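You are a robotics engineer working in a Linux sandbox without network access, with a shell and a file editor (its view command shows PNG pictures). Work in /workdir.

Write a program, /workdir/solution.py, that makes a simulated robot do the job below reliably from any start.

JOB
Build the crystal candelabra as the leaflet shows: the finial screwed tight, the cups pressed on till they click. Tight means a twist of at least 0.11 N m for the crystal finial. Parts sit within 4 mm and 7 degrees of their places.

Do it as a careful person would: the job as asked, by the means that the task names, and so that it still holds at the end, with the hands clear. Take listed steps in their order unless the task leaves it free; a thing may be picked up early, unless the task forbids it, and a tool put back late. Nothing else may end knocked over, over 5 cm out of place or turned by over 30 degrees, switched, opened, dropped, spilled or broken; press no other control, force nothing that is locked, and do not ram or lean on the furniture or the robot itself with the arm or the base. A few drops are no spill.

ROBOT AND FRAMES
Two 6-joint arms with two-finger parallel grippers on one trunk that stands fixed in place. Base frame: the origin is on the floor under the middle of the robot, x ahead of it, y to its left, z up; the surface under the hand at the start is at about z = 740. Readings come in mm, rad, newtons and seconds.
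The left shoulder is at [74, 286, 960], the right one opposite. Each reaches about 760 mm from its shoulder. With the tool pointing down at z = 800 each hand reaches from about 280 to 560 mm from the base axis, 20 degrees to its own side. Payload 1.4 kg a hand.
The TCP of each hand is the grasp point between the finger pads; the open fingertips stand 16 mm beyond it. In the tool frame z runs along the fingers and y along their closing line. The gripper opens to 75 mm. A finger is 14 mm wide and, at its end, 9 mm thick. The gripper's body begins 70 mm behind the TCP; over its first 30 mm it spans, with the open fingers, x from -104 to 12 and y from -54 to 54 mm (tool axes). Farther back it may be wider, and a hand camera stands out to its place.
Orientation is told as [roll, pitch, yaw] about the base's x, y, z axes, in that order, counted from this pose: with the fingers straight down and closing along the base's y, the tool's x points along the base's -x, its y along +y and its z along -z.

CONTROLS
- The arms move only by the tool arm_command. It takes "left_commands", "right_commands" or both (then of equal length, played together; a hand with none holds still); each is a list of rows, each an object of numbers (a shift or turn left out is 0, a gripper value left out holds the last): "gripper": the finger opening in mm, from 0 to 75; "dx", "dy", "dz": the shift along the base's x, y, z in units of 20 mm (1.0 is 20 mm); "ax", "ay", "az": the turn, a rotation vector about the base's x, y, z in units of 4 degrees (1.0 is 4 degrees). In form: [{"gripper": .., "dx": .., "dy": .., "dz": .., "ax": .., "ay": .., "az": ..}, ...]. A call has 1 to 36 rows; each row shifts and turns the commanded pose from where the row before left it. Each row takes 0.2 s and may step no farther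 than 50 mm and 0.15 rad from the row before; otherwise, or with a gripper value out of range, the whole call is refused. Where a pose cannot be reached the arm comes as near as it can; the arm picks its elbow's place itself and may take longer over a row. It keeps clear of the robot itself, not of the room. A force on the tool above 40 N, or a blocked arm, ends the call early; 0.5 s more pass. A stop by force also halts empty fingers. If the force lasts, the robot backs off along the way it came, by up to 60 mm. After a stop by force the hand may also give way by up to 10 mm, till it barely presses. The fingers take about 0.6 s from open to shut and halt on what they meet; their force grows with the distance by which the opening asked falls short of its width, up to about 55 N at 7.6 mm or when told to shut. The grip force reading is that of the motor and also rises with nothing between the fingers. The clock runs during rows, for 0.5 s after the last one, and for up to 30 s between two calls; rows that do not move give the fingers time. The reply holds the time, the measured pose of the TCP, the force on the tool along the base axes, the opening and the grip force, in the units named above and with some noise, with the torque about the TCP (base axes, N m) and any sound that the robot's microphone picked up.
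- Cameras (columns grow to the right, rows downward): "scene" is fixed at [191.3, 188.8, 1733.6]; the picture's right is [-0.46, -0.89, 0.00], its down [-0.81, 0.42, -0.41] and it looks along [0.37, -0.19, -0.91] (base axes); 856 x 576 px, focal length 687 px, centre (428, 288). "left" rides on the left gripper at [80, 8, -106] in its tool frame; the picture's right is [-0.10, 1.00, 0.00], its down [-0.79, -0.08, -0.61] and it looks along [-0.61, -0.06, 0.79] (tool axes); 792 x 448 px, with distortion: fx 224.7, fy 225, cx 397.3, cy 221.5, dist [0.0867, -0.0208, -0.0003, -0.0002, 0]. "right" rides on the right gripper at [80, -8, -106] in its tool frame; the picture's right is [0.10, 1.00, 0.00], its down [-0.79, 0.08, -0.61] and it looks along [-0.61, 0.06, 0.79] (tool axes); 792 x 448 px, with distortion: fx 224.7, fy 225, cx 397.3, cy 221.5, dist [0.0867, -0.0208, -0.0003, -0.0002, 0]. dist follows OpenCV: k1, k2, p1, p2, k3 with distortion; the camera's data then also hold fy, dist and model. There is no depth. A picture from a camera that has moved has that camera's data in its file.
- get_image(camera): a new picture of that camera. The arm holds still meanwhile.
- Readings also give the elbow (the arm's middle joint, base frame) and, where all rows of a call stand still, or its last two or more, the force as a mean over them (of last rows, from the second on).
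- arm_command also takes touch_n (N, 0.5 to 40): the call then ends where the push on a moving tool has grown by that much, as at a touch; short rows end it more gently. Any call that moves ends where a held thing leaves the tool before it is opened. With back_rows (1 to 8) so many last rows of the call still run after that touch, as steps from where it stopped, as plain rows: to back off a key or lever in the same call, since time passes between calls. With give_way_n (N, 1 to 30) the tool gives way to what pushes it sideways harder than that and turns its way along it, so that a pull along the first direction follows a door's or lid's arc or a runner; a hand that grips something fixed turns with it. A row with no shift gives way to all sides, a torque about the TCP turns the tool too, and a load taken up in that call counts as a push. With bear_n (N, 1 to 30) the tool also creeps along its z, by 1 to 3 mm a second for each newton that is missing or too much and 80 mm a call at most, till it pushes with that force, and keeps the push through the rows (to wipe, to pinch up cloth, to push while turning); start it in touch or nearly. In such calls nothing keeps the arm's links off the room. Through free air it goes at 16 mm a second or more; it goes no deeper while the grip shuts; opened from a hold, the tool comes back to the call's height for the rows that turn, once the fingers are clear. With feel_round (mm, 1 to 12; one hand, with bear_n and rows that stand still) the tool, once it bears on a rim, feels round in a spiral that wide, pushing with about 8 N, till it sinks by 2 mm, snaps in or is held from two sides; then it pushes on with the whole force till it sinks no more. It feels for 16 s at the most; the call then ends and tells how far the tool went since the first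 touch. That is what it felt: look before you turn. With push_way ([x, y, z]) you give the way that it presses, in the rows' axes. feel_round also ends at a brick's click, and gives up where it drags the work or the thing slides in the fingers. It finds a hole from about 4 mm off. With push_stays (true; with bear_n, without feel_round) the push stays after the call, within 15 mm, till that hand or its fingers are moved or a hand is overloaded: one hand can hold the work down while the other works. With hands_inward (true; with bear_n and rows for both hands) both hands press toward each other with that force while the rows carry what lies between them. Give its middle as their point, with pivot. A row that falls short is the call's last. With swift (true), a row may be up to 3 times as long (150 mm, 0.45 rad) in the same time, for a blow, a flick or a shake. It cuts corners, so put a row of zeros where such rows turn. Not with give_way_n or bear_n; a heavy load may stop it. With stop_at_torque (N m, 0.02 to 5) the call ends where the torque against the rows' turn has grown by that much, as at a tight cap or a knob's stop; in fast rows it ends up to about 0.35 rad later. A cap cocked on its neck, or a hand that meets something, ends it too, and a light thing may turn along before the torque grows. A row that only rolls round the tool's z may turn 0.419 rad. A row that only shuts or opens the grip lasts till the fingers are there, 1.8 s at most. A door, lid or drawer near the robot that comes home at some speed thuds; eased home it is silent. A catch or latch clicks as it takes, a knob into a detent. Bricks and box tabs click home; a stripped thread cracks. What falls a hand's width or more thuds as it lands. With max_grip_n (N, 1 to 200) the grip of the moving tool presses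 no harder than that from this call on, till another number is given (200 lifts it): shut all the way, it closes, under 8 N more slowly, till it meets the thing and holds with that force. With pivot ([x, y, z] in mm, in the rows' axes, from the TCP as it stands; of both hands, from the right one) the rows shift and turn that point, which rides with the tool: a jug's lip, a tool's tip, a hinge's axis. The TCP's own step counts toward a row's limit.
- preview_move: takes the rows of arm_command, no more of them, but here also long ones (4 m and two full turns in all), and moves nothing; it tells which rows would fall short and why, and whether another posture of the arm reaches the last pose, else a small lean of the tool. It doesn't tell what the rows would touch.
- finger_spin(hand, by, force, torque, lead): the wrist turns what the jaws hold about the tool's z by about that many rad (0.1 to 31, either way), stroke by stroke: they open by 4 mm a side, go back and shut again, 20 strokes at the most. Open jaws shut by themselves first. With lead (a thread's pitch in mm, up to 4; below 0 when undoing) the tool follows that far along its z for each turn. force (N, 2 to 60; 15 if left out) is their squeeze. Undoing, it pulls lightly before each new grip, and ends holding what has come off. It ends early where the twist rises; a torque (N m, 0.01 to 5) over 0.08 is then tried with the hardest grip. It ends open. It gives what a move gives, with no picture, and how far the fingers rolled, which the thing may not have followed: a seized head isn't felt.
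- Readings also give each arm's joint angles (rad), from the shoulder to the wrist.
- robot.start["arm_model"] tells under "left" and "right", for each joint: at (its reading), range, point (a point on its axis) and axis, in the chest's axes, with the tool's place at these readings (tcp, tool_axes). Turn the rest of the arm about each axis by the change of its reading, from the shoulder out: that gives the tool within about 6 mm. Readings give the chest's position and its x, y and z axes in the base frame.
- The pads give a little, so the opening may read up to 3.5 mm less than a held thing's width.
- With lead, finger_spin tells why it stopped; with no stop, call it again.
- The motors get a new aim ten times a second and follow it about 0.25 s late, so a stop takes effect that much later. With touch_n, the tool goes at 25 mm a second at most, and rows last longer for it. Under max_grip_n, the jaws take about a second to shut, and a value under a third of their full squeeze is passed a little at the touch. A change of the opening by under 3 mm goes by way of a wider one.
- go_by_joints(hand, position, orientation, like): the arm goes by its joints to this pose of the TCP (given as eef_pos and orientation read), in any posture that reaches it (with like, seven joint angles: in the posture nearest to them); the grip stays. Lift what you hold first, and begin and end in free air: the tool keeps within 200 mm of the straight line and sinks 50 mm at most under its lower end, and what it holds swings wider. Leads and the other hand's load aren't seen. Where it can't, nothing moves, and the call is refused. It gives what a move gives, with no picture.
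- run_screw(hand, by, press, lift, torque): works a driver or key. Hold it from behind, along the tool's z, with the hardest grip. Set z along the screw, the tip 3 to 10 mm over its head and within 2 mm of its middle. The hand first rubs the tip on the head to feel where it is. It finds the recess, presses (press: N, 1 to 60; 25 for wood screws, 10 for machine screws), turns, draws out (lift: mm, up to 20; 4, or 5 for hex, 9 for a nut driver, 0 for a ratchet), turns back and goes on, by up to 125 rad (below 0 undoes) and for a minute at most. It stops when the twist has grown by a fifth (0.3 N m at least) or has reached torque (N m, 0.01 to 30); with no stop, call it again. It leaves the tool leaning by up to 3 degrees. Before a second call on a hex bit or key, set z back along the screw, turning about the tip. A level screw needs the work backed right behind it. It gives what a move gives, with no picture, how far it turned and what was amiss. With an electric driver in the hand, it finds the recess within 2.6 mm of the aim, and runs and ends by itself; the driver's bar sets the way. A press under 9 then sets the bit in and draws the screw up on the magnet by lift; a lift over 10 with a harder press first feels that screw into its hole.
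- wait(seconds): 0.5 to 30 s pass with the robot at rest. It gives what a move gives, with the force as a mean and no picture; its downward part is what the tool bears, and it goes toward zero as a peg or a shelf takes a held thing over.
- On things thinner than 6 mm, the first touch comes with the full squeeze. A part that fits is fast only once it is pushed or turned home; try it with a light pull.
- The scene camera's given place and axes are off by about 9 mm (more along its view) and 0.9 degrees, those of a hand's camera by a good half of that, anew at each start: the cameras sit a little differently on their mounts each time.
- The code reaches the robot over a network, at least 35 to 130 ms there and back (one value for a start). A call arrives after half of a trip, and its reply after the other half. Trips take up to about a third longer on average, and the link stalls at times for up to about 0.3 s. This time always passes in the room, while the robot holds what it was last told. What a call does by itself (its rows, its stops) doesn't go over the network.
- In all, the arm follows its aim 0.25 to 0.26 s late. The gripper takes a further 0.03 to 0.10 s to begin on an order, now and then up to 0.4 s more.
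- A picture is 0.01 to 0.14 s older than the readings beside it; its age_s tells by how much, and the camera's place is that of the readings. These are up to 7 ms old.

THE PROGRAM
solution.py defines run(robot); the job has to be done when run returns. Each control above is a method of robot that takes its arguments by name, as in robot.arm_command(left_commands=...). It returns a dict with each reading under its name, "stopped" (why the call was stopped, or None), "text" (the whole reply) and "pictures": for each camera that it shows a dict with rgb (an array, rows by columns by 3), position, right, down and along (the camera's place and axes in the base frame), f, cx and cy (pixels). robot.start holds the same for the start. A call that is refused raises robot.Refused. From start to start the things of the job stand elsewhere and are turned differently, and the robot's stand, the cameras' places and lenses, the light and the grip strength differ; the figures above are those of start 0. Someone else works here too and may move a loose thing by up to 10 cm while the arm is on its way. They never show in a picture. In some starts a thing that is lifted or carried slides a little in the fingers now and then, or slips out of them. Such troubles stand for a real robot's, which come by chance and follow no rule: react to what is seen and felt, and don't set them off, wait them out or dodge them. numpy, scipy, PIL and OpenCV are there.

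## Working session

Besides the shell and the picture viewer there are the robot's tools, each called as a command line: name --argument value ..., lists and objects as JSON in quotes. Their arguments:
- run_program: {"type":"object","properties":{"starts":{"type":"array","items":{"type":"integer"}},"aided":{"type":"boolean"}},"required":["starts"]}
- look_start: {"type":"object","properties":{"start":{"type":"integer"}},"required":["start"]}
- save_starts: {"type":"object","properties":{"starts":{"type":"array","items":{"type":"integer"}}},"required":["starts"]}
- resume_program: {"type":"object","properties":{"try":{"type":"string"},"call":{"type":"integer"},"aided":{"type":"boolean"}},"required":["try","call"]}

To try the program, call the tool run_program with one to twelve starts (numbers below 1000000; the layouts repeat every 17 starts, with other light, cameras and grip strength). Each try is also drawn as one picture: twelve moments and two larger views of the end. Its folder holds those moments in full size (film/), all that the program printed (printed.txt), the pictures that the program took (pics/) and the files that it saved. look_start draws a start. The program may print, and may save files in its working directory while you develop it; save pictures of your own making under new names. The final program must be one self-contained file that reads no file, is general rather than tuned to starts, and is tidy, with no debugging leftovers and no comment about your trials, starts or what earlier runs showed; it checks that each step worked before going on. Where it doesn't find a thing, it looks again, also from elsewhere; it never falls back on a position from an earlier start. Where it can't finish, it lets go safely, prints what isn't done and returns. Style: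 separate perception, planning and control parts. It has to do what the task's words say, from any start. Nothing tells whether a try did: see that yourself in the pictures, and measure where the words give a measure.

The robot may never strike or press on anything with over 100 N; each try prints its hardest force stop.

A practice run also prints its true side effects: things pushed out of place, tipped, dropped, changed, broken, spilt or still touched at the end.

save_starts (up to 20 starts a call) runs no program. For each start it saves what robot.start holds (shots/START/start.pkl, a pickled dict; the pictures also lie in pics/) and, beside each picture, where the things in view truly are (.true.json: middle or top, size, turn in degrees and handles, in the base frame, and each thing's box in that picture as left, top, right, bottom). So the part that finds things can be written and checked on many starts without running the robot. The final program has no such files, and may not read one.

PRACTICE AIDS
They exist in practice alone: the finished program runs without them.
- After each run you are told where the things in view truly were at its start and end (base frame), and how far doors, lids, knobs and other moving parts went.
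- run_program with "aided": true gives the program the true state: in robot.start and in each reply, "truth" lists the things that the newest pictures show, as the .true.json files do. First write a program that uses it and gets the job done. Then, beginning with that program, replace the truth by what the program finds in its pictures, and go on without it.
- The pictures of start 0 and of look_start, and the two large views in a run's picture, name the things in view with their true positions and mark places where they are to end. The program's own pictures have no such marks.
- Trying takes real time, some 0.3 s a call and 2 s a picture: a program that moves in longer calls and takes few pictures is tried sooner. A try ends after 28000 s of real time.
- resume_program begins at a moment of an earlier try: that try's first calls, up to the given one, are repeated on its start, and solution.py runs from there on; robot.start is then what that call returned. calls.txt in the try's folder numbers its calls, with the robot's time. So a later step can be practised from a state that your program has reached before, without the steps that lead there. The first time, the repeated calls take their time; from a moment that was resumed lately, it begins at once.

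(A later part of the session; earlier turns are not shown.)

```bash
cd /workdir; ls; cat keep.sh; cat devhook.py; cat plan.py; wc -l src/*
```

```text
D.json
F.json
__pycache__
app.py
ba.py
brief.py
build.py
devhook.py
devkit.py
devrun.py
dv.py
ed.py
exp1.py
exp2.py
explib.py
fba.py
keep
keep.sh
kin.py
pics
plan.py
poses.pkl
runs
scan.py
shots
solution.py
src
start0
t1.py
t10.py
t11.py
t12.py
t13.py
t14.py
t15.py
t16.py
t17.py
t18.py
t19.py
t2.py
t3.py
t4.py
t5.py
t6.py
t7.py
t8.py
t9.py
tidy1.py
tmp
tools.py
#!/bin/bash
# copies the small logs of a batch out of runs/
for d in /workdir/runs/$1_*; do n=$(basename $d); mkdir -p /workdir/keep/$n; cp $d/dev.log $d/printed.txt $d/state_*trouble.pkl /workdir/keep/$n/ 2>/dev/null; done; du -sh /workdir/keep; date
import os,pickle,time,json,traceback,glob,sys
import numpy as np, cv2
import app
from app import *
np.set_printoptions(precision=1,suppress=True,linewidth=200)
U=np.r_[1,1,1,DEG,DEG,DEG]
S=dict(pics={},calls=0,truth=None,looks=0,b=None,t0=time.time())
LOG=None
def log(*a):
    print(*a,file=LOG,flush=True)
def say(*a):
    print(*a); log('##',*a)
app.print=say
S['aim']={}
_play=Arm.play
def play(self,aims,*a,**k):
    S['aim'][self.side]=aims[-1]; return _play(self,aims,*a,**k)
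Arm.play=play
class Spy:
    def __init__(s,r): s.r=r; s.start=r.start; s.Refused=r.Refused; S['truth']=r.start.get('truth')
    def __getattr__(s,name):
        f=getattr(s.r,name)
        def call(**k):
            rep=f(**k); S['calls']+=1
            if rep.get('truth'): S['truth']=rep['truth']
            if name!='get_image':
                for h in('left','right'):
                    if h+'_commands' in k or k.get('hand')==h or name=='wait':
                        rows=k.get(h+'_commands',[]); d=np.array([[r.get(x,0) for x in('dx','dy','dz','ax','ay','az')] for r in rows]).reshape(-1,6).sum(0)*np.repeat([20,4],3)
                        arm=[a for a in S['b'].arms if a.side==h][0] if S['b'] else None
                        rd=pose(rep[h+'_eef_pos'],Rotation.from_euler('xyz',rep[h+'_orientation']).as_matrix()@FINGERS_DOWN)
                        log(f"{S['calls']} t{rep['t']} {h[0]} n{len(rows)} d{d} at{rd[:3,3]} lag{difference(rd,S['aim'].get(h,rd))/U} F{rep[h+'_contact_force']} T{rep[h+'_ft_torque']} w{rep[h+'_width']} g{rep[h+'_grip_force']}",{a:b for a,b in k.items() if 'commands' not in a} or '',rep['stopped'] or '',[l for l in rep['text'].split('\n') if not l.startswith(('t:','left_','right_','chest')) and 'joints allow' not in l] or '')
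                S.setdefault('replies',[]).append((S['calls'],k,{a:b for a,b in rep.items() if a!='pictures'}))
            return rep
        return call
def paint(o,k=2):
    im=cv2.resize(o.view.rgb.astype(np.uint8),None,fx=k,fy=k,interpolation=cv2.INTER_CUBIC)
    pts,e,w=o.misfit(.6)
    for (u,v),ww in zip(o.view.project(pts),w): cv2.circle(im,(int((u+.5)*k*8-4),int((v+.5)*k*8-4)),7,(0,255,0) if ww>.4 else (255,60,60),-1,cv2.LINE_AA,3)
    return im[::-1,::-1]
KEY={'foot':'foot','crown':'crown'}
def true_err(body,foot):
    T=S['truth']
    if not T or foot is None: return ''
    f=[t for t in T if 'foot' in t['name']]; c=[t for t in T if body.name in t['name']]
    if not f or not c: return ''
    mine=place(body.world,UP*body.kind.height/2)-place(foot.world,UP*90)
    t=min(c,key=lambda t:np.linalg.norm(np.subtract(t['centre'],f[0]['centre'])-mine))
    return f"err{mine-np.subtract(t['centre'],f[0]['centre'])} true{t['centre']} tilt{t['tilt']} yaw{t['yaw']}"
def dump(obj,path):
    b=S['b']; r=b.link.robot; rd=b.link.readings; b.link.robot=None; b.link.readings={k:v for k,v in rd.items() if k!='pictures'}
    class P(pickle.Pickler):
        def persistent_id(s,o):
            if isinstance(o,Kind): return [k for k,v in vars(app).items() if v is o][0]
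            if isinstance(o,(Lathe,Hull)):
                for k,v in vars(app).items():
                    if isinstance(v,Kind) and any(o is x for x in v.solids): return (k,[o is x for x in v.solids].index(True))
    with open(path,'wb') as f: P(f).dump(obj)
    b.link.robot=r; b.link.readings=rd
def load(path):
    class Q(pickle.Unpickler):
        def find_class(s,m,n): return type('Stance',(),{}) if n=='Stance' else super().find_class(m,n)
        def persistent_load(s,p):
            if isinstance(p,str): return getattr(app,p)
            L=getattr(app,p[0]).solids; return L[min(p[1],len(L)-1)]
    obj=Q(open(path,'rb')).load()
    b=obj[0] if isinstance(obj,tuple) else obj
    if 'kit' not in b.scene.__dict__:
        sc=b.scene; old=sc.__dict__.pop('things'); sc.kit=list(old); sc.missing=[]; sc.refuted=[]
        for k in (FOOT,RACK)+LEAFLET_ORDER:
            for _ in range(k.count-sum(t.kind is k for t in old)): sc.kit.append(k.body(np.eye(4))); sc.missing.append(sc.kit[-1])
        sc.kit.sort(key=lambda t:((FOOT,RACK)+LEAFLET_ORDER).index(t.kind))
        sc.foot,sc.rack,sc.crown=(next(t for t in sc.kit if t.kind is k) for k in (FOOT,RACK,CROWN))
        sc.seats,sc.holes=leaflet_seats(sc.foot,sc.crown),rack_holes(sc.rack); b.worker=b.arms[1]; b.tours=1; b.seat=sc.seats[0]
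        for t in sc.kit: t.fixed=t.kind in (FINIAL,CUP) and t.parent in (sc.foot,sc.crown)
    for t in b.scene.kit: t.solids=list(t.kind.solids)
    b.scene.__dict__.setdefault('upset',set()); b.link.__dict__.setdefault('clicked',False); b.link.__dict__.setdefault('near_misses',0)
    return obj
_look=Scene.look; _pic=Link.picture
def picture(self,c):
    p=_pic(self,c); S['pics'][c]=dict(p); return p
def look(self,arms,loose=None,*a,**k):
    S['looks']+=1; n=S['looks']; S['pics']={}; pred=[x.gripper.world for x in arms]; before={b:b.local.copy() for b in loose or {}}; t=time.process_time()
    dump((S['b'],arms,loose,a,k,S['truth']),f'looks/{n:03d}.pkl')
    out=_look(self,arms,loose,*a,**k); t=time.process_time()-t
    for c,p in S['pics'].items(): p['rgb']=cv2.imencode('.png',p['rgb'],[cv2.IMWRITE_PNG_COMPRESSION,1])[1]
    pickle.dump((S['pics'],S['truth']),open(f'looks/{n:03d}.pics','wb'))
    cv2.imwrite(f'looks/{n:03d}.jpg',np.vstack([paint(o) for o in out])[...,::-1],[cv2.IMWRITE_JPEG_QUALITY,88])
    log(f"  LOOK {n} cpu{t:.1f}",*[f"{x.side[0]} q{o.misfit(.6)[2].mean():.2f}/{len(o.points)} d{difference(x.gripper.world,p)/U}" for x,o,p in zip(arms,out,pred)])
    foot=self.foot if self.foot in self.things else None
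    low=[f"{t.name.split()[-1]}@{t.position[0]:.0f},{t.position[1]:.0f}:{mean_support(out,t):.2f}/{sum(o.support(t)[1] for o in out)}" for t in self.things if verdict(out,t)<1 and sum(o.support(t)[1] for o in out)>=16]
    if low: log('     LOW',*low)
    for b in loose or {}:
        par=b.parent.world if b.parent else np.eye(4)
        log(f"     {b.name}",*[f"{o.support(b)[0]:.2f}/{o.support(b)[1]}" for o in out],f"moved{difference(b.world,par@before[b])/U} +-{b.doubt/U} at{b.position} lean{lean_of(b.world)/DEG:.1f}",true_err(b,foot) if b is not foot else [ (t['centre'],t['yaw'],t['tilt']) for t in S['truth'] or [] if 'foot' in t['name']])
    return out
def checkpoint(name):
    dump(S['b'],f"state_{S['calls']}_{name}.pkl"); say('checkpoint',name,'call',S['calls'],'t',S['b'].link.readings['t'],'real',round(time.time()-S['t0']))
def resume(robot,run,call):
    f=glob.glob(f'/workdir/runs/{run:03d}_*/state_{call}_*.pkl')[0]; b=load(f); b.link.robot=robot; S['calls']=call; S['b']=b
    if 'left_eef_pos' in robot.start: b.link.readings=robot.start
    b.link.heard=[]
    for a in b.arms:
        d=a.deviation
        if 'flanks' not in d.__dict__:
            import scipy.linalg
            d.flanks=np.zeros(3); d.state=np.r_[d.BACKLASH,d.state]; d.covariance=scipy.linalg.block_diag(np.diag(d.LASTING[:3]**2),d.covariance)
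    return b
def main(robot):
    global LOG
    LOG=open('dev.log','w'); os.makedirs('looks',exist_ok=True); Scene.look=look; Link.picture=picture; S['t0']=time.time()
    g={}; exec(open('/workdir/plan.py').read(),g)
    try: g['go'](Spy(robot))
    except Exception: say(traceback.format_exc())
    finally:
        pickle.dump(S.get('replies',[]),open('replies.pkl','wb'))
        if S['b']: checkpoint('end')

def wrap(cls,name,pre=None,post=None):
    f=getattr(cls,name)
    def g(self,*a,**k):
        if pre: pre(self,*a,**k)
        r=f(self,*a,**k)
        if post: post(self,r,*a,**k)
        return r
    setattr(cls,name,g)
def _init(self,r,*a): S['b']=self
wrap(Builder,'__init__',post=_init)
def _fill(self,r,seat):
    dump(self,f"state_{S['calls']}_{seat.kind.name.split()[-1]}.pkl")
    log('##',seat.kind.name.split()[-1],self.worker.side[0],f"t{S.get('tilt',0):.0f} c{S['calls']} {self.link.readings['t']:.0f}s in{S.get('in')}")
wrap(Builder,'complete',post=_fill)
def _stock(self,r,views,least,fallen): log('## stock',[t.name for t in self.missing],[(t.name.split()[-1],t.position.round().tolist(),round(lean_of(t.world)/DEG)) for t in S['missing'] if t not in self.missing])
def _stock0(self,views,least,fallen):
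    S['missing']=list(self.missing); keep=[(v.rgb,v.colours) for v in views]
    for v in views: v.rgb=v.rgb.astype(np.uint8); v.colours=None
    dump((S['b'],views,least,fallen,S['truth']),f"looks/stock_{S['calls']}.pkl")
    for v,k in zip(views,keep): v.rgb,v.colours=k
wrap(Scene,'take_stock',_stock0,_stock)
def _e0(self,arm,part,seat): S['in']=S['calls']; S['tilt']=yaw_and_tilt(inverse(part.local))[1]/DEG; log('## enter')
def _e1(self,r,arm,part,seat): S['in']=S['calls']-S['in']; log('## entered',part.position-seat.point(seat.depth))
wrap(Builder,'enter',_e0,_e1)
wrap(Builder,'recover',pre=lambda self,n:dump(self,f"state_{S['calls']}_trouble.pkl"))
wrap(Handler,'locate',pre=lambda self,arm,part:log('## pick',part.name,part.position,'lean',round(lean_of(part.world)/DEG),arm.side,np.degrees(yaw_and_tilt(arm.gripper.world))))
wrap(Handler,'set_down',pre=lambda self,arm:self.held_by(arm) and say('set down',self.held_by(arm).name,'held at',round(yaw_and_tilt(inverse(self.held_by(arm).local))[1]/DEG)))
wrap(Builder,'crown_twist',post=lambda self,r,*a:log('## twist',r/DEG))
wrap(Scene,'follow',pre=lambda self,v,t:S.update(was=t.position.copy()),post=lambda self,r,v,t:(say if r and np.linalg.norm(S['was']-t.position)>8 else log)('follow',t.name,S['was'],r,t.position))

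# ---- deliberate drops for practice
def let_fall(arm,aims,share,*a,**k):
    n=max(1,int(round(share*len(aims)))); b=S['b']; part=b.held_by(arm)
    steps=[difference(q,p)/np.repeat([20,4*DEG],3) for p,q in zip([arm.aim]+aims,aims)][:n+2]
    rows=[dict(zip(('dx','dy','dz','ax','ay','az'),map(float,s))) for s in steps]
    rows[min(n,len(rows)-1)]['gripper']=float(part.kind.width+9)
    b.link.command(**{arm.side+'_commands':rows}); b.link.command(**{arm.side+'_commands':[{'gripper':0.0}]})
    arm.aim=aims[len(rows)-1]; arm.refresh(); say('LET FALL',part.name,arm.gripper.position)
    b.link.readings=dict(b.link.readings,text=b.link.readings['text']+'\nthe held thing left the tool')
    raise Trouble('the held thing left the tool (practice)')
def arm_falls(when):
    """when: dict kind -> list of shares (or None) for successive carries"""
    inner=Arm.play; _travel=Handler.travel
    def travel(self,arm,*a,**k):
        p=self.held_by(arm); S['fall']=when[p.kind].pop(0) if p and when.get(p.kind) else None
        S['faller']=arm
        try: return _travel(self,arm,*a,**k)
        finally: S['fall']=None
    def play(self,aims,*a,**k):
        if S.get('fall') is not None and self is S['faller']: return let_fall(self,aims,S['fall'])
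        return inner(self,aims,*a,**k)
    Handler.travel=travel; Arm.play=play
def all_truth():
    return S.setdefault('all',{})

def teleport(arm,hand):
    reading,angles=arm._solve(hand); assert angles is not None
    rd=arm.link.readings=dict(arm.link.readings); s=arm.side
    rd[s+'_eef_pos']=reading[:3,3]; rd[s+'_orientation']=Rotation.from_matrix(reading[:3,:3]@FINGERS_DOWN).as_euler('xyz')
    q=np.array(rd[s+'_joint angles'],float); q[arm.chain.used]=angles; rd[s+'_joint angles']=q; arm.aim=reading; arm.refresh()
def revive(views):
    for v in views: v.rgb=v.rgb.astype(np.float32); v.colours=v._classify()
    return views
from devhook import *
def go(robot):
    app.run(robot)
   321 src/10_geometry.py
   202 src/20_kit.py
   289 src/30_fit.py
   182 src/35_find.py
   240 src/38_scene.py
    92 src/40_arm_model.py
   404 src/50_plan.py
   204 src/60_control.py
   448 src/70_job.py
  2382 total
```

```bash
cd /workdir; ./keep.sh 034; sed -i "s/wrap(Builder,'crown_twist',post=lambda self,r,\*a:/wrap(Builder,'crown_twist',post=lambda self,r,*a,**k:/" devhook.py; cat src/70_job.py
```

```text
4.0M	/workdir/keep
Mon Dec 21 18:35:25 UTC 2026
class Wrench:
    """A hand that turns the finial clockwise on its seat, in strokes from one yaw to another.

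    Height is how far the finial is reckoned to be above its place.
    """

    OPENING, SNUG_TORQUE = FINIAL.width + 14, 0.13

    def __init__(self, arm, seat, tilt, height, low, high):
        self.arm, self.seat, self.tilt, self.low, self.high = arm, seat, tilt, low, high
        self.height, self.strokes = float(np.clip(height - 0.5, 1, THREAD_LENGTH)), 0
        whole_thread = 2 * np.pi * THREAD_LENGTH / THREAD_PITCH
        self.most_strokes = 12 + 1.5 * whole_thread / (high - low)

    @property
    def yaw(self):
        yaw = yaw_and_tilt(inverse(self.seat.frame()) @ self.arm.gripper.world)[0]
        middle = (self.low + self.high) / 2
        return middle + wrapped(yaw - middle)

    def pose(self, yaw):
        return self.seat.frame(self.height) @ grip_on(FINIAL, yaw, self.tilt)

    def _sweep(self, end, **options):
        yaws = np.linspace(self.yaw, end, int(abs(end - self.yaw) / 0.135) + 2)[1:]
        self.arm.move([self.pose(yaw) for yaw in yaws], 43, **options)

    def regrip(self, squeeze):
        self.arm.set_grip(self.OPENING)
        self._sweep(self.high)
        self.arm.set_grip(0, max_grip_n=squeeze)
        if abs(self.arm.width - FINIAL.width) > 5:
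            raise Trouble(f'the fingers closed to {self.arm.width} mm on the finial')

    def run_down(self):
        """Makes one stroke. Returns whether the finial began to resist."""
        if self.yaw - self.low < 20 * DEG or self.arm.width > FINIAL.width + 5:
            self.regrip(25)
        self.height = max(1.0, self.height - THREAD_PITCH * (self.yaw - self.low) / (2 * np.pi))
        self.strokes += 1
        try:
            if self.height < 1.1:
                self._sweep(self.low, stop_at_torque=self.SNUG_TORQUE)
            else:
                self._sweep(self.low, push=2.0 if self.strokes < 3 else 0.0)
        except Resistance:
            return True
        return False

    def turn(self, angle, squeeze):
        if self.yaw - angle < self.low:
            self.regrip(squeeze)
        aim = self.arm.aim
        axis = self.seat.point() + aim[:3, 3] - self.arm.gripper.position
        self.arm.play(between(aim, turned(aim, -UP * angle, axis), 20))


class Handler:
    """Moves the hands about the scene: to look, to take a part and to set it down again."""

    def __init__(self, robot):
        self.link = Link(robot)
        self.arms = [Arm(self.link, side) for side in ('left', 'right')]
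        self.scene = Scene(self.link, self.arms)
        self.worker, self.tours = self.arms[0], 0

    def other(self, arm):
        return next(other for other in self.arms if other is not arm)

    def held_by(self, arm):
        return next((thing for thing in self.scene.things if thing.parent is arm.gripper), None)

    def space(self, arm, opening=None, leave=()):
        """The room that the hand has with the other arm where it is now."""
        other = self.other(arm)
        return Space(self.scene, arm, opening, leave, other.skin(other.gripper.world))

    def travel(self, arm, goal, grip=None, ask_way=True):
        """Moves the hand through free air, once the other one has made way if need be."""
        if grip is None and (np.abs(difference(goal, arm.gripper.world)) < freedom(9, 2, 2)).all():
            return
        try:
            way = choose_route(self.space(arm, max(grip or 0, arm.width)), goal)
        except Trouble:
            if not ask_way:
                raise
            self.park(self.other(arm), ask_way=False)
            way = choose_route(self.space(arm, max(grip or 0, arm.width)), goal)
        part = self.held_by(arm)
        arm.move(way, 26 if part else 40, grip, -part.kind.weight if part else 0, corners=True)

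    def park(self, arm, ask_way=True):
        self.travel(arm, park_pose(arm), ask_way=ask_way)

    def approach(self, arm, poses, grip=None):
        """Goes to the first of the poses, with the other hand clear of them all."""
        space = self.space(arm, grip, leave=self.scene.things)
        if min(space.clearance(hand) for hand in poses) < 20:
            self.park(self.other(arm))
        self.travel(arm, poses[0], grip)

    def watch(self, worker, poses, opening, points):
        """Sends the other hand to where its camera sees the points."""
        watcher = self.other(worker)
        hand = choose_watch_pose(self.scene, watcher, worker, poses, opening, points)
        self.travel(watcher, hand, FULL_OPENING if watcher.width < 70 else None)

    def get_bearings(self):
        """Calibrates the cameras on the fingers and finds the mat, if need be from other places."""
        pictures = self.link.readings['pictures']
        for attempt in range(4):
            views = [View(pictures[arm.side], arm.gripper.camera) for arm in self.arms]
            fits = [calibrate_mount(arm.gripper, [view]) for arm, view in zip(self.arms, views)]
            if min(fits) > 0.5 - 0.05 * attempt and self.scene.find_mat(views):
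                return
            for arm in self.arms:
                arm.move([turned(park_pose(arm), (0, 6 * DEG * attempt, 0))], grip=FULL_OPENING)
            pictures = {arm.side: self.link.picture(arm.side) for arm in self.arms}
        raise Impasse('the fingers and the mat are not made out')

    def search(self):
        """Looks over the mat from one place after another, until nothing is missing."""
        for least in (0.42, 0.36, 0.33, Scene.SEEN):
            views = []
            for arm in self.arms:
                for hand in lookouts(self.scene, arm, self.tours):
                    self.travel(arm, hand, None if self.held_by(arm) else 20)
                    views.append(self.scene.snapshot(arm))
            self.scene.take_stock(views, least, fallen=bool(self.scene.upset) or self.tours > 3)
            self.tours += 1
            if not self.scene.missing:
                return

    def observe(self, part, slip, arms=None):
        """Looks how the part lies in the hand or on its seat, and how the candelabra stands.

        Slip is how far the part may be from where it is thought to be. Returns the verdict on it.
        """
        foot, crown = self.scene.foot, self.scene.crown
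        loose = {foot: freedom(1, 0.25, lift=0),
                 part: freedom(slip, 0.3 * slip, slip if part.kind.yaw_period else 0)}
        if crown.parent is foot and part is not crown:
            loose[crown] = freedom(0.4, 0.4, 2)
        guesses = {part: slips_of(part)} if is_held(part) else None
        outlines = self.scene.look(arms or self.arms, loose, guesses=guesses)
        for thing in loose if arms is None else ():
            if thing is not part and verdict(outlines, thing) < 0:
                self.scene.lose(thing)
                raise Trouble(f'the {thing.name} is not seen where it was')
        return verdict(outlines, part)

    def locate(self, arm, part):
        """Takes a close look at a part that is about to be taken."""
        kind, lying = part.kind, abs(part.world[2, 2]) < 0.97
        slack = freedom(4, 0, 6 if lying else 3 if kind.yaw_period else 0,
                        lift=3 if part.parent in (self.scene.foot, self.scene.crown) else 0)
        guesses = None
        if part.parent is None and len(kind.rests) > 1 and part in self.scene.upset:
            guesses = {part: topplings_of(part)}
        if verdict(self.scene.look([arm], {part: slack}, (16, 8, 3), guesses), part) < 1:
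            self.scene.lose(part)
            raise Trouble(f'the {part.name} is not seen where it was')

    def plan_taking(self, parts):
        """A way to take one of the parts. Where there is none, their places are doubted."""
        taking = choose_taking(self.scene, parts)
        if taking is None:
            for part in parts:
                self.scene.lose(part)
            raise Trouble(f'no hand can take the {parts[0].name}')
        return taking

    def close_on(self, arm, part):
        """Shuts the fingers, which stand round the part."""
        arm.set_grip(0, max_grip_n=part.kind.squeeze)
        if abs(arm.width - part.kind.width) > 5:
            self.scene.lose(part)
            raise Trouble(f'the fingers closed to {arm.width} mm on the {part.name}')
        part.rest_on(arm.gripper, centred(inverse(arm.gripper.world) @ part.world, part.kind))

    def grasp(self, taking):
        """Brings a hand to a part and closes it."""
        arm, part = taking.arm, taking.part
        self.worker = arm
        self.approach(arm, taking.poses, taking.opening)
        self.locate(arm, part)
        if part.kind in BEADS and taking.frame[:3, 2] @ part.world[:3, 2] < 0:
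            part.world = part.kind.flipped(part.world)
        if np.linalg.norm(difference(part.world, taking.frame) * np.repeat([1, 40], 3)) > 12:
            raise Trouble(f'the {part.name} has been moved')
        grip = part.world @ taking.grip
        arm.move([shifted(grip, 35 * taking.way_out), raised(grip, 6)], 14)
        arm.steer(arm.gripper, grip[:3, 3], 1.8, 1.8)
        self.close_on(arm, part)

    def pick_up(self, taking):
        arm, part = taking.arm, taking.part
        lift = (25 + part.kind.sunk * (part.parent is not None)) / max(taking.way_out[2], 0.5)
        self.grasp(taking)
        arm.move([shifted(arm.gripper.world, taking.way_out * lift)], 10, push=-part.kind.weight)
        if self.observe(part, 2.5, [arm]) < 0:
            raise Trouble(f'the {part.name} is not seen in the hand')
        return part

    def set_down(self, arm):
        """Puts what the hand holds on the mat. It is sought anew, for it may settle either way."""
        part = self.held_by(arm)
        if part is None:
            return
        high, low = choose_set_down(self.scene, arm, part)
        self.approach(arm, [high, low])
        self.observe(part, 2.5, [arm])
        low = raised(low, max(0, self.scene.level + 1 - part.kind.lowest(low @ part.local)))
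        arm.move([low], 8, push=-part.kind.weight)
        arm.set_grip(part.kind.width + 12)
        self.scene.lose(part)
        arm.move([drawn_back(low, 45)], 16)

    def has_clicked(self, part, seat):
        near = np.linalg.norm(part.position - seat.point()) < 12
        return part.kind is CUP and near and self.link.clicked

    def withdraw(self, seat):
        """Gets the working hand clear after a step has failed, with its part if it still has it."""
        arm = self.worker
        self.link.wait(0.5)
        arm.refresh()
        part = self.held_by(arm)
        if part and self.has_clicked(part, seat):
            self.scene.assign(part, seat)
            part.fixed = True
        elif part and arm.width > 0.4 * part.kind.width:
            rise = seat.depth + HOVER - seat.height_of(part)
            if rise > 0 and np.hypot(*unplace(seat.frame(), part.position)[:2]) < 15:
                arm.move([raised(arm.gripper.world, rise)], 8, push=-part.kind.weight)
            return
        elif part:
            self.scene.lose(part)
        if arm.width < seat.kind.width + 8:
            arm.set_grip(seat.kind.width + 12)
        space = self.space(arm)
        if space.clearance(arm.gripper.world) < 15 or space.height(arm.gripper.world) < 35:
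            arm.move([drawn_back(arm.gripper.world, 45)], 16)


# ========================================================================== the job


class Builder(Handler):
    """Takes the leaflet's steps one by one, checks each, and tries again what did not work."""

    TRIES_A_STEP, TRIES_IN_ALL = 9, 70

    def __init__(self, robot):
        super().__init__(robot)
        self.seat = self.scene.seats[0]

    def build(self):
        """Fills the seats in their order. The mat is looked over before and once more after."""
        self.get_bearings()
        failures = 0
        for _ in range(self.TRIES_IN_ALL):
            try:
                if failures:
                    self.recover(failures)
                elif not self.tours or not self.scene.unfinished():
                    self.search()
                if not self.scene.unfinished():
                    return
                self.seat = self.scene.unfinished()[0]
                self.complete(self.seat)
                failures = 0
            except Trouble as trouble:
                print(f'A step did not work: {trouble}.')
                failures += 1
                if failures == self.TRIES_A_STEP:
                    break
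        raise Impasse('too many steps did not work')

    def recover(self, failures):
        """Clears up after a failed step. After several, the part is taken afresh."""
        self.withdraw(self.seat)
        if failures % 4 == 0:
            self.set_down(self.worker)
        if self.scene.missing or failures % 3 == 0:
            self.search()

    def complete(self, seat):
        """Brings a part to the seat, unless one sits there loosely, and makes it fast."""
        if seat.bearer not in self.scene.things:
            raise Impasse(f'the {seat.bearer.name} is not found')
        part, self.link.clicked = self.scene.occupant(seat), False
        if part:
            self.grasp(self.plan_taking([part]))
        else:
            part = self.fetch(seat)
            self.link.clicked = False
            self.align(self.worker, part, seat)
            self.enter(self.worker, part, seat)
        finish = {CUP: self.press, FINIAL: self.tighten}.get(seat.kind, self.slide)
        finish(self.worker, part, seat)
        self.let_go(self.worker, part, seat)

    def spares(self, kind):
        if not self.scene.spares(kind):
            self.search()
        if not self.scene.spares(kind):
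            raise Impasse(f'no {kind.name} is found')
        return self.scene.spares(kind)

    def fetch(self, seat):
        """Carries a part over the seat. One that is held amiss is set down and taken anew."""
        for _ in range(5):
            part = (self.held_by(self.worker)
                    or self.pick_up(self.plan_taking(self.spares(seat.kind))))
            arm = self.worker
            space = seating_space(self.scene, arm, part, seat)
            poses = part.kind is seat.kind and choose_seating(space, seat, inverse(part.local))[1]
            if poses:
                mouth = np.array([seat.point(seat.depth + height) + 8 * heading(angle)
                                  for height in np.linspace(-10, 25, 8) for angle in range(6)])
                passed = [poses[0], *poses[-2:], arm.gripper.world]
                self.watch(arm, passed, part.kind.width + 12, mouth)
                self.travel(arm, poses[0])
                return part
            self.set_down(arm)
            self.search()
        raise Trouble(f'no grip on the {seat.kind.name} suits its place')

    def align(self, arm, part, seat):
        """Brings the part that the hand holds to just over where it enters its seat."""
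        if self.observe(part, 2.5) < 1:
            raise Trouble(f'the {part.name} is not seen in the hand')
        goal = carrying(arm.gripper.world, part, seat.frame(seat.depth + 13))
        arm.move([goal], 8, push=-part.kind.weight)
        arm.steer(part, seat.point(seat.depth + 7), 2, 2.5)
        if self.observe(part, 1) < 1:
            raise Trouble(f'the {part.name} is not seen in the hand')

    def enter(self, arm, part, seat):
        """Lowers the part into the mouth of its seat. On the rim, it lightly feels round."""
        arm.steer(part, seat.point(seat.depth + 3), 0.6, 2.2)
        offsets = [np.zeros(3)] * 8 + [(1.4 + 0.08 * k) * heading(0.55 * k) for k in range(20)]
        for k, offset in enumerate(offsets):
            sideways = (seat.point(seat.depth) + offset - part.position) * (1, 1, 0)
            arm.inch(part, sideways - 3 * UP * (k < 6), boldness=0.5)
            if seat.height_of(part) < seat.depth - 3.5 or self.has_clicked(part, seat):
                return
        raise Trouble(f'the {part.name} does not enter')

    def slide(self, arm, part, seat):
        """Lowers the part that has entered its seat as far as the hand can go along."""
        low, start = release_height(seat, inverse(part.local)), seat.height_of(part)
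        for height in np.linspace(start, low, int(np.ceil(max(start - low, 0) / 32)) + 1)[1:]:
            goal = carrying(arm.gripper.world, part, seat.frame(height))
            arm.move([goal], 7, push=-part.kind.weight)
            if seat.height_of(part) > height + 9:
                break

    def press(self, arm, part, seat):
        """Presses a cup on its pin until it clicks. Between tries it settles in open fingers."""
        for _ in range(2):
            rest = arm.aim
            for push in (3, 6, 9):
                arm.play(between(arm.aim, stepped(rest, arm.spring(push)), 8))
                if self.link.clicked and push > 5:
                    break
            arm.play(between(arm.aim, rest, 14))
            if self.link.clicked:
                part.fixed = True
                return
            arm.set_grip(CUP.width + 7)
            part.rest_on(seat.bearer, raised(seat.local, 1.5))
            self.close_on(arm, part)
        raise Trouble('the cup does not click')

    def tighten(self, arm, part, seat):
        """Turns the finial down stroke by stroke, until the whole candelabra turns along.

        The felt holds the foot with about twice the twist that the finial needs. A hand that lies
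        too flat to turn the finial leaves it loose on the rod, to be taken anew.
        """
        tilt, height = yaw_and_tilt(inverse(part.local))[1], seat.height_of(part)
        if tilt > 52 * DEG:
            part.rest_on(seat.bearer, raised(seat.local, THREAD_LENGTH))
            return
        self.scene.assign(part, seat)
        space = Space(self.scene, arm, Wrench.OPENING, [part])
        wrench = Wrench(arm, seat, tilt, height, *stroke_range(space, seat, tilt))
        poses = [wrench.pose(yaw) for yaw in np.linspace(wrench.low, wrench.high, 13)]
        self.watch(arm, poses, Wrench.OPENING, place(self.scene.crown.world, CROWN.skin[::40]))
        while wrench.strokes < wrench.most_strokes:
            if wrench.run_down() and self.cinch(wrench):
                part.fixed = True
                return
        raise Trouble('the finial does not get tight')

    def crown_twist(self, watcher, widely):
        """Looks how far the crown is turned against the mat."""
        foot, crown = self.scene.foot, self.scene.crown
        guesses = [crown.local @ upright(0, 0, 0, yaw * DEG) for yaw in range(-10, -90, -10)]
        loose = {foot: freedom(1.5, 0.25, lift=0), crown: freedom(0.3, 0.3, 4)}
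        self.scene.look([watcher], loose, guesses={crown: guesses} if widely else None)
        return yaw_of(crown.local)

    def cinch(self, wrench):
        """Turns on in small steps with a firm grip. Tells whether the crown has gone along."""
        watcher = self.other(wrench.arm)
        before = self.crown_twist(watcher, widely=True)
        wrench.regrip(40)
        for step in [12] + [3.5] * 18:
            wrench.turn(step * DEG, 40)
            twist = self.crown_twist(watcher, widely=step > 8) - before
            if abs(wrapped(twist, CROWN.yaw_period)) > 2.5 * DEG:
                return True
        return False

    def let_go(self, arm, part, seat):
        arm.set_grip(part.kind.width + 12)
        self.scene.assign(part, seat)
        arm.move([drawn_back(arm.gripper.world, 45)], 16)
        if self.observe(part, 1.5) < 1 and not part.fixed:
            self.scene.lose(part)
            raise Trouble(f'the {part.name} is not seen in its place')

    def stand_down(self):
        """Lets go of whatever a hand still has, and takes both hands clear of the work."""
        if self.scene.mat is None:
            return
        steps = [(self.park, self.worker), (self.park, self.other(self.worker))]
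        if self.scene.unfinished():
            steps = [(self.withdraw, self.seat), (self.set_down, self.worker)] + steps
        for step, argument in steps:
            try:
                step(argument)
            except Trouble as trouble:
                print(f'While clearing away: {trouble}.')


def run(robot):
    builder = Builder(robot)
    try:
        builder.build()
    except Impasse as impasse:
        print(f'Stopping: {impasse}.')
    builder.stand_down()
    left = [seat.kind.name for seat in builder.scene.unfinished()]
    print('Not done: ' + ', '.join(left) + '.' if left else 'The candelabra is built.')
```

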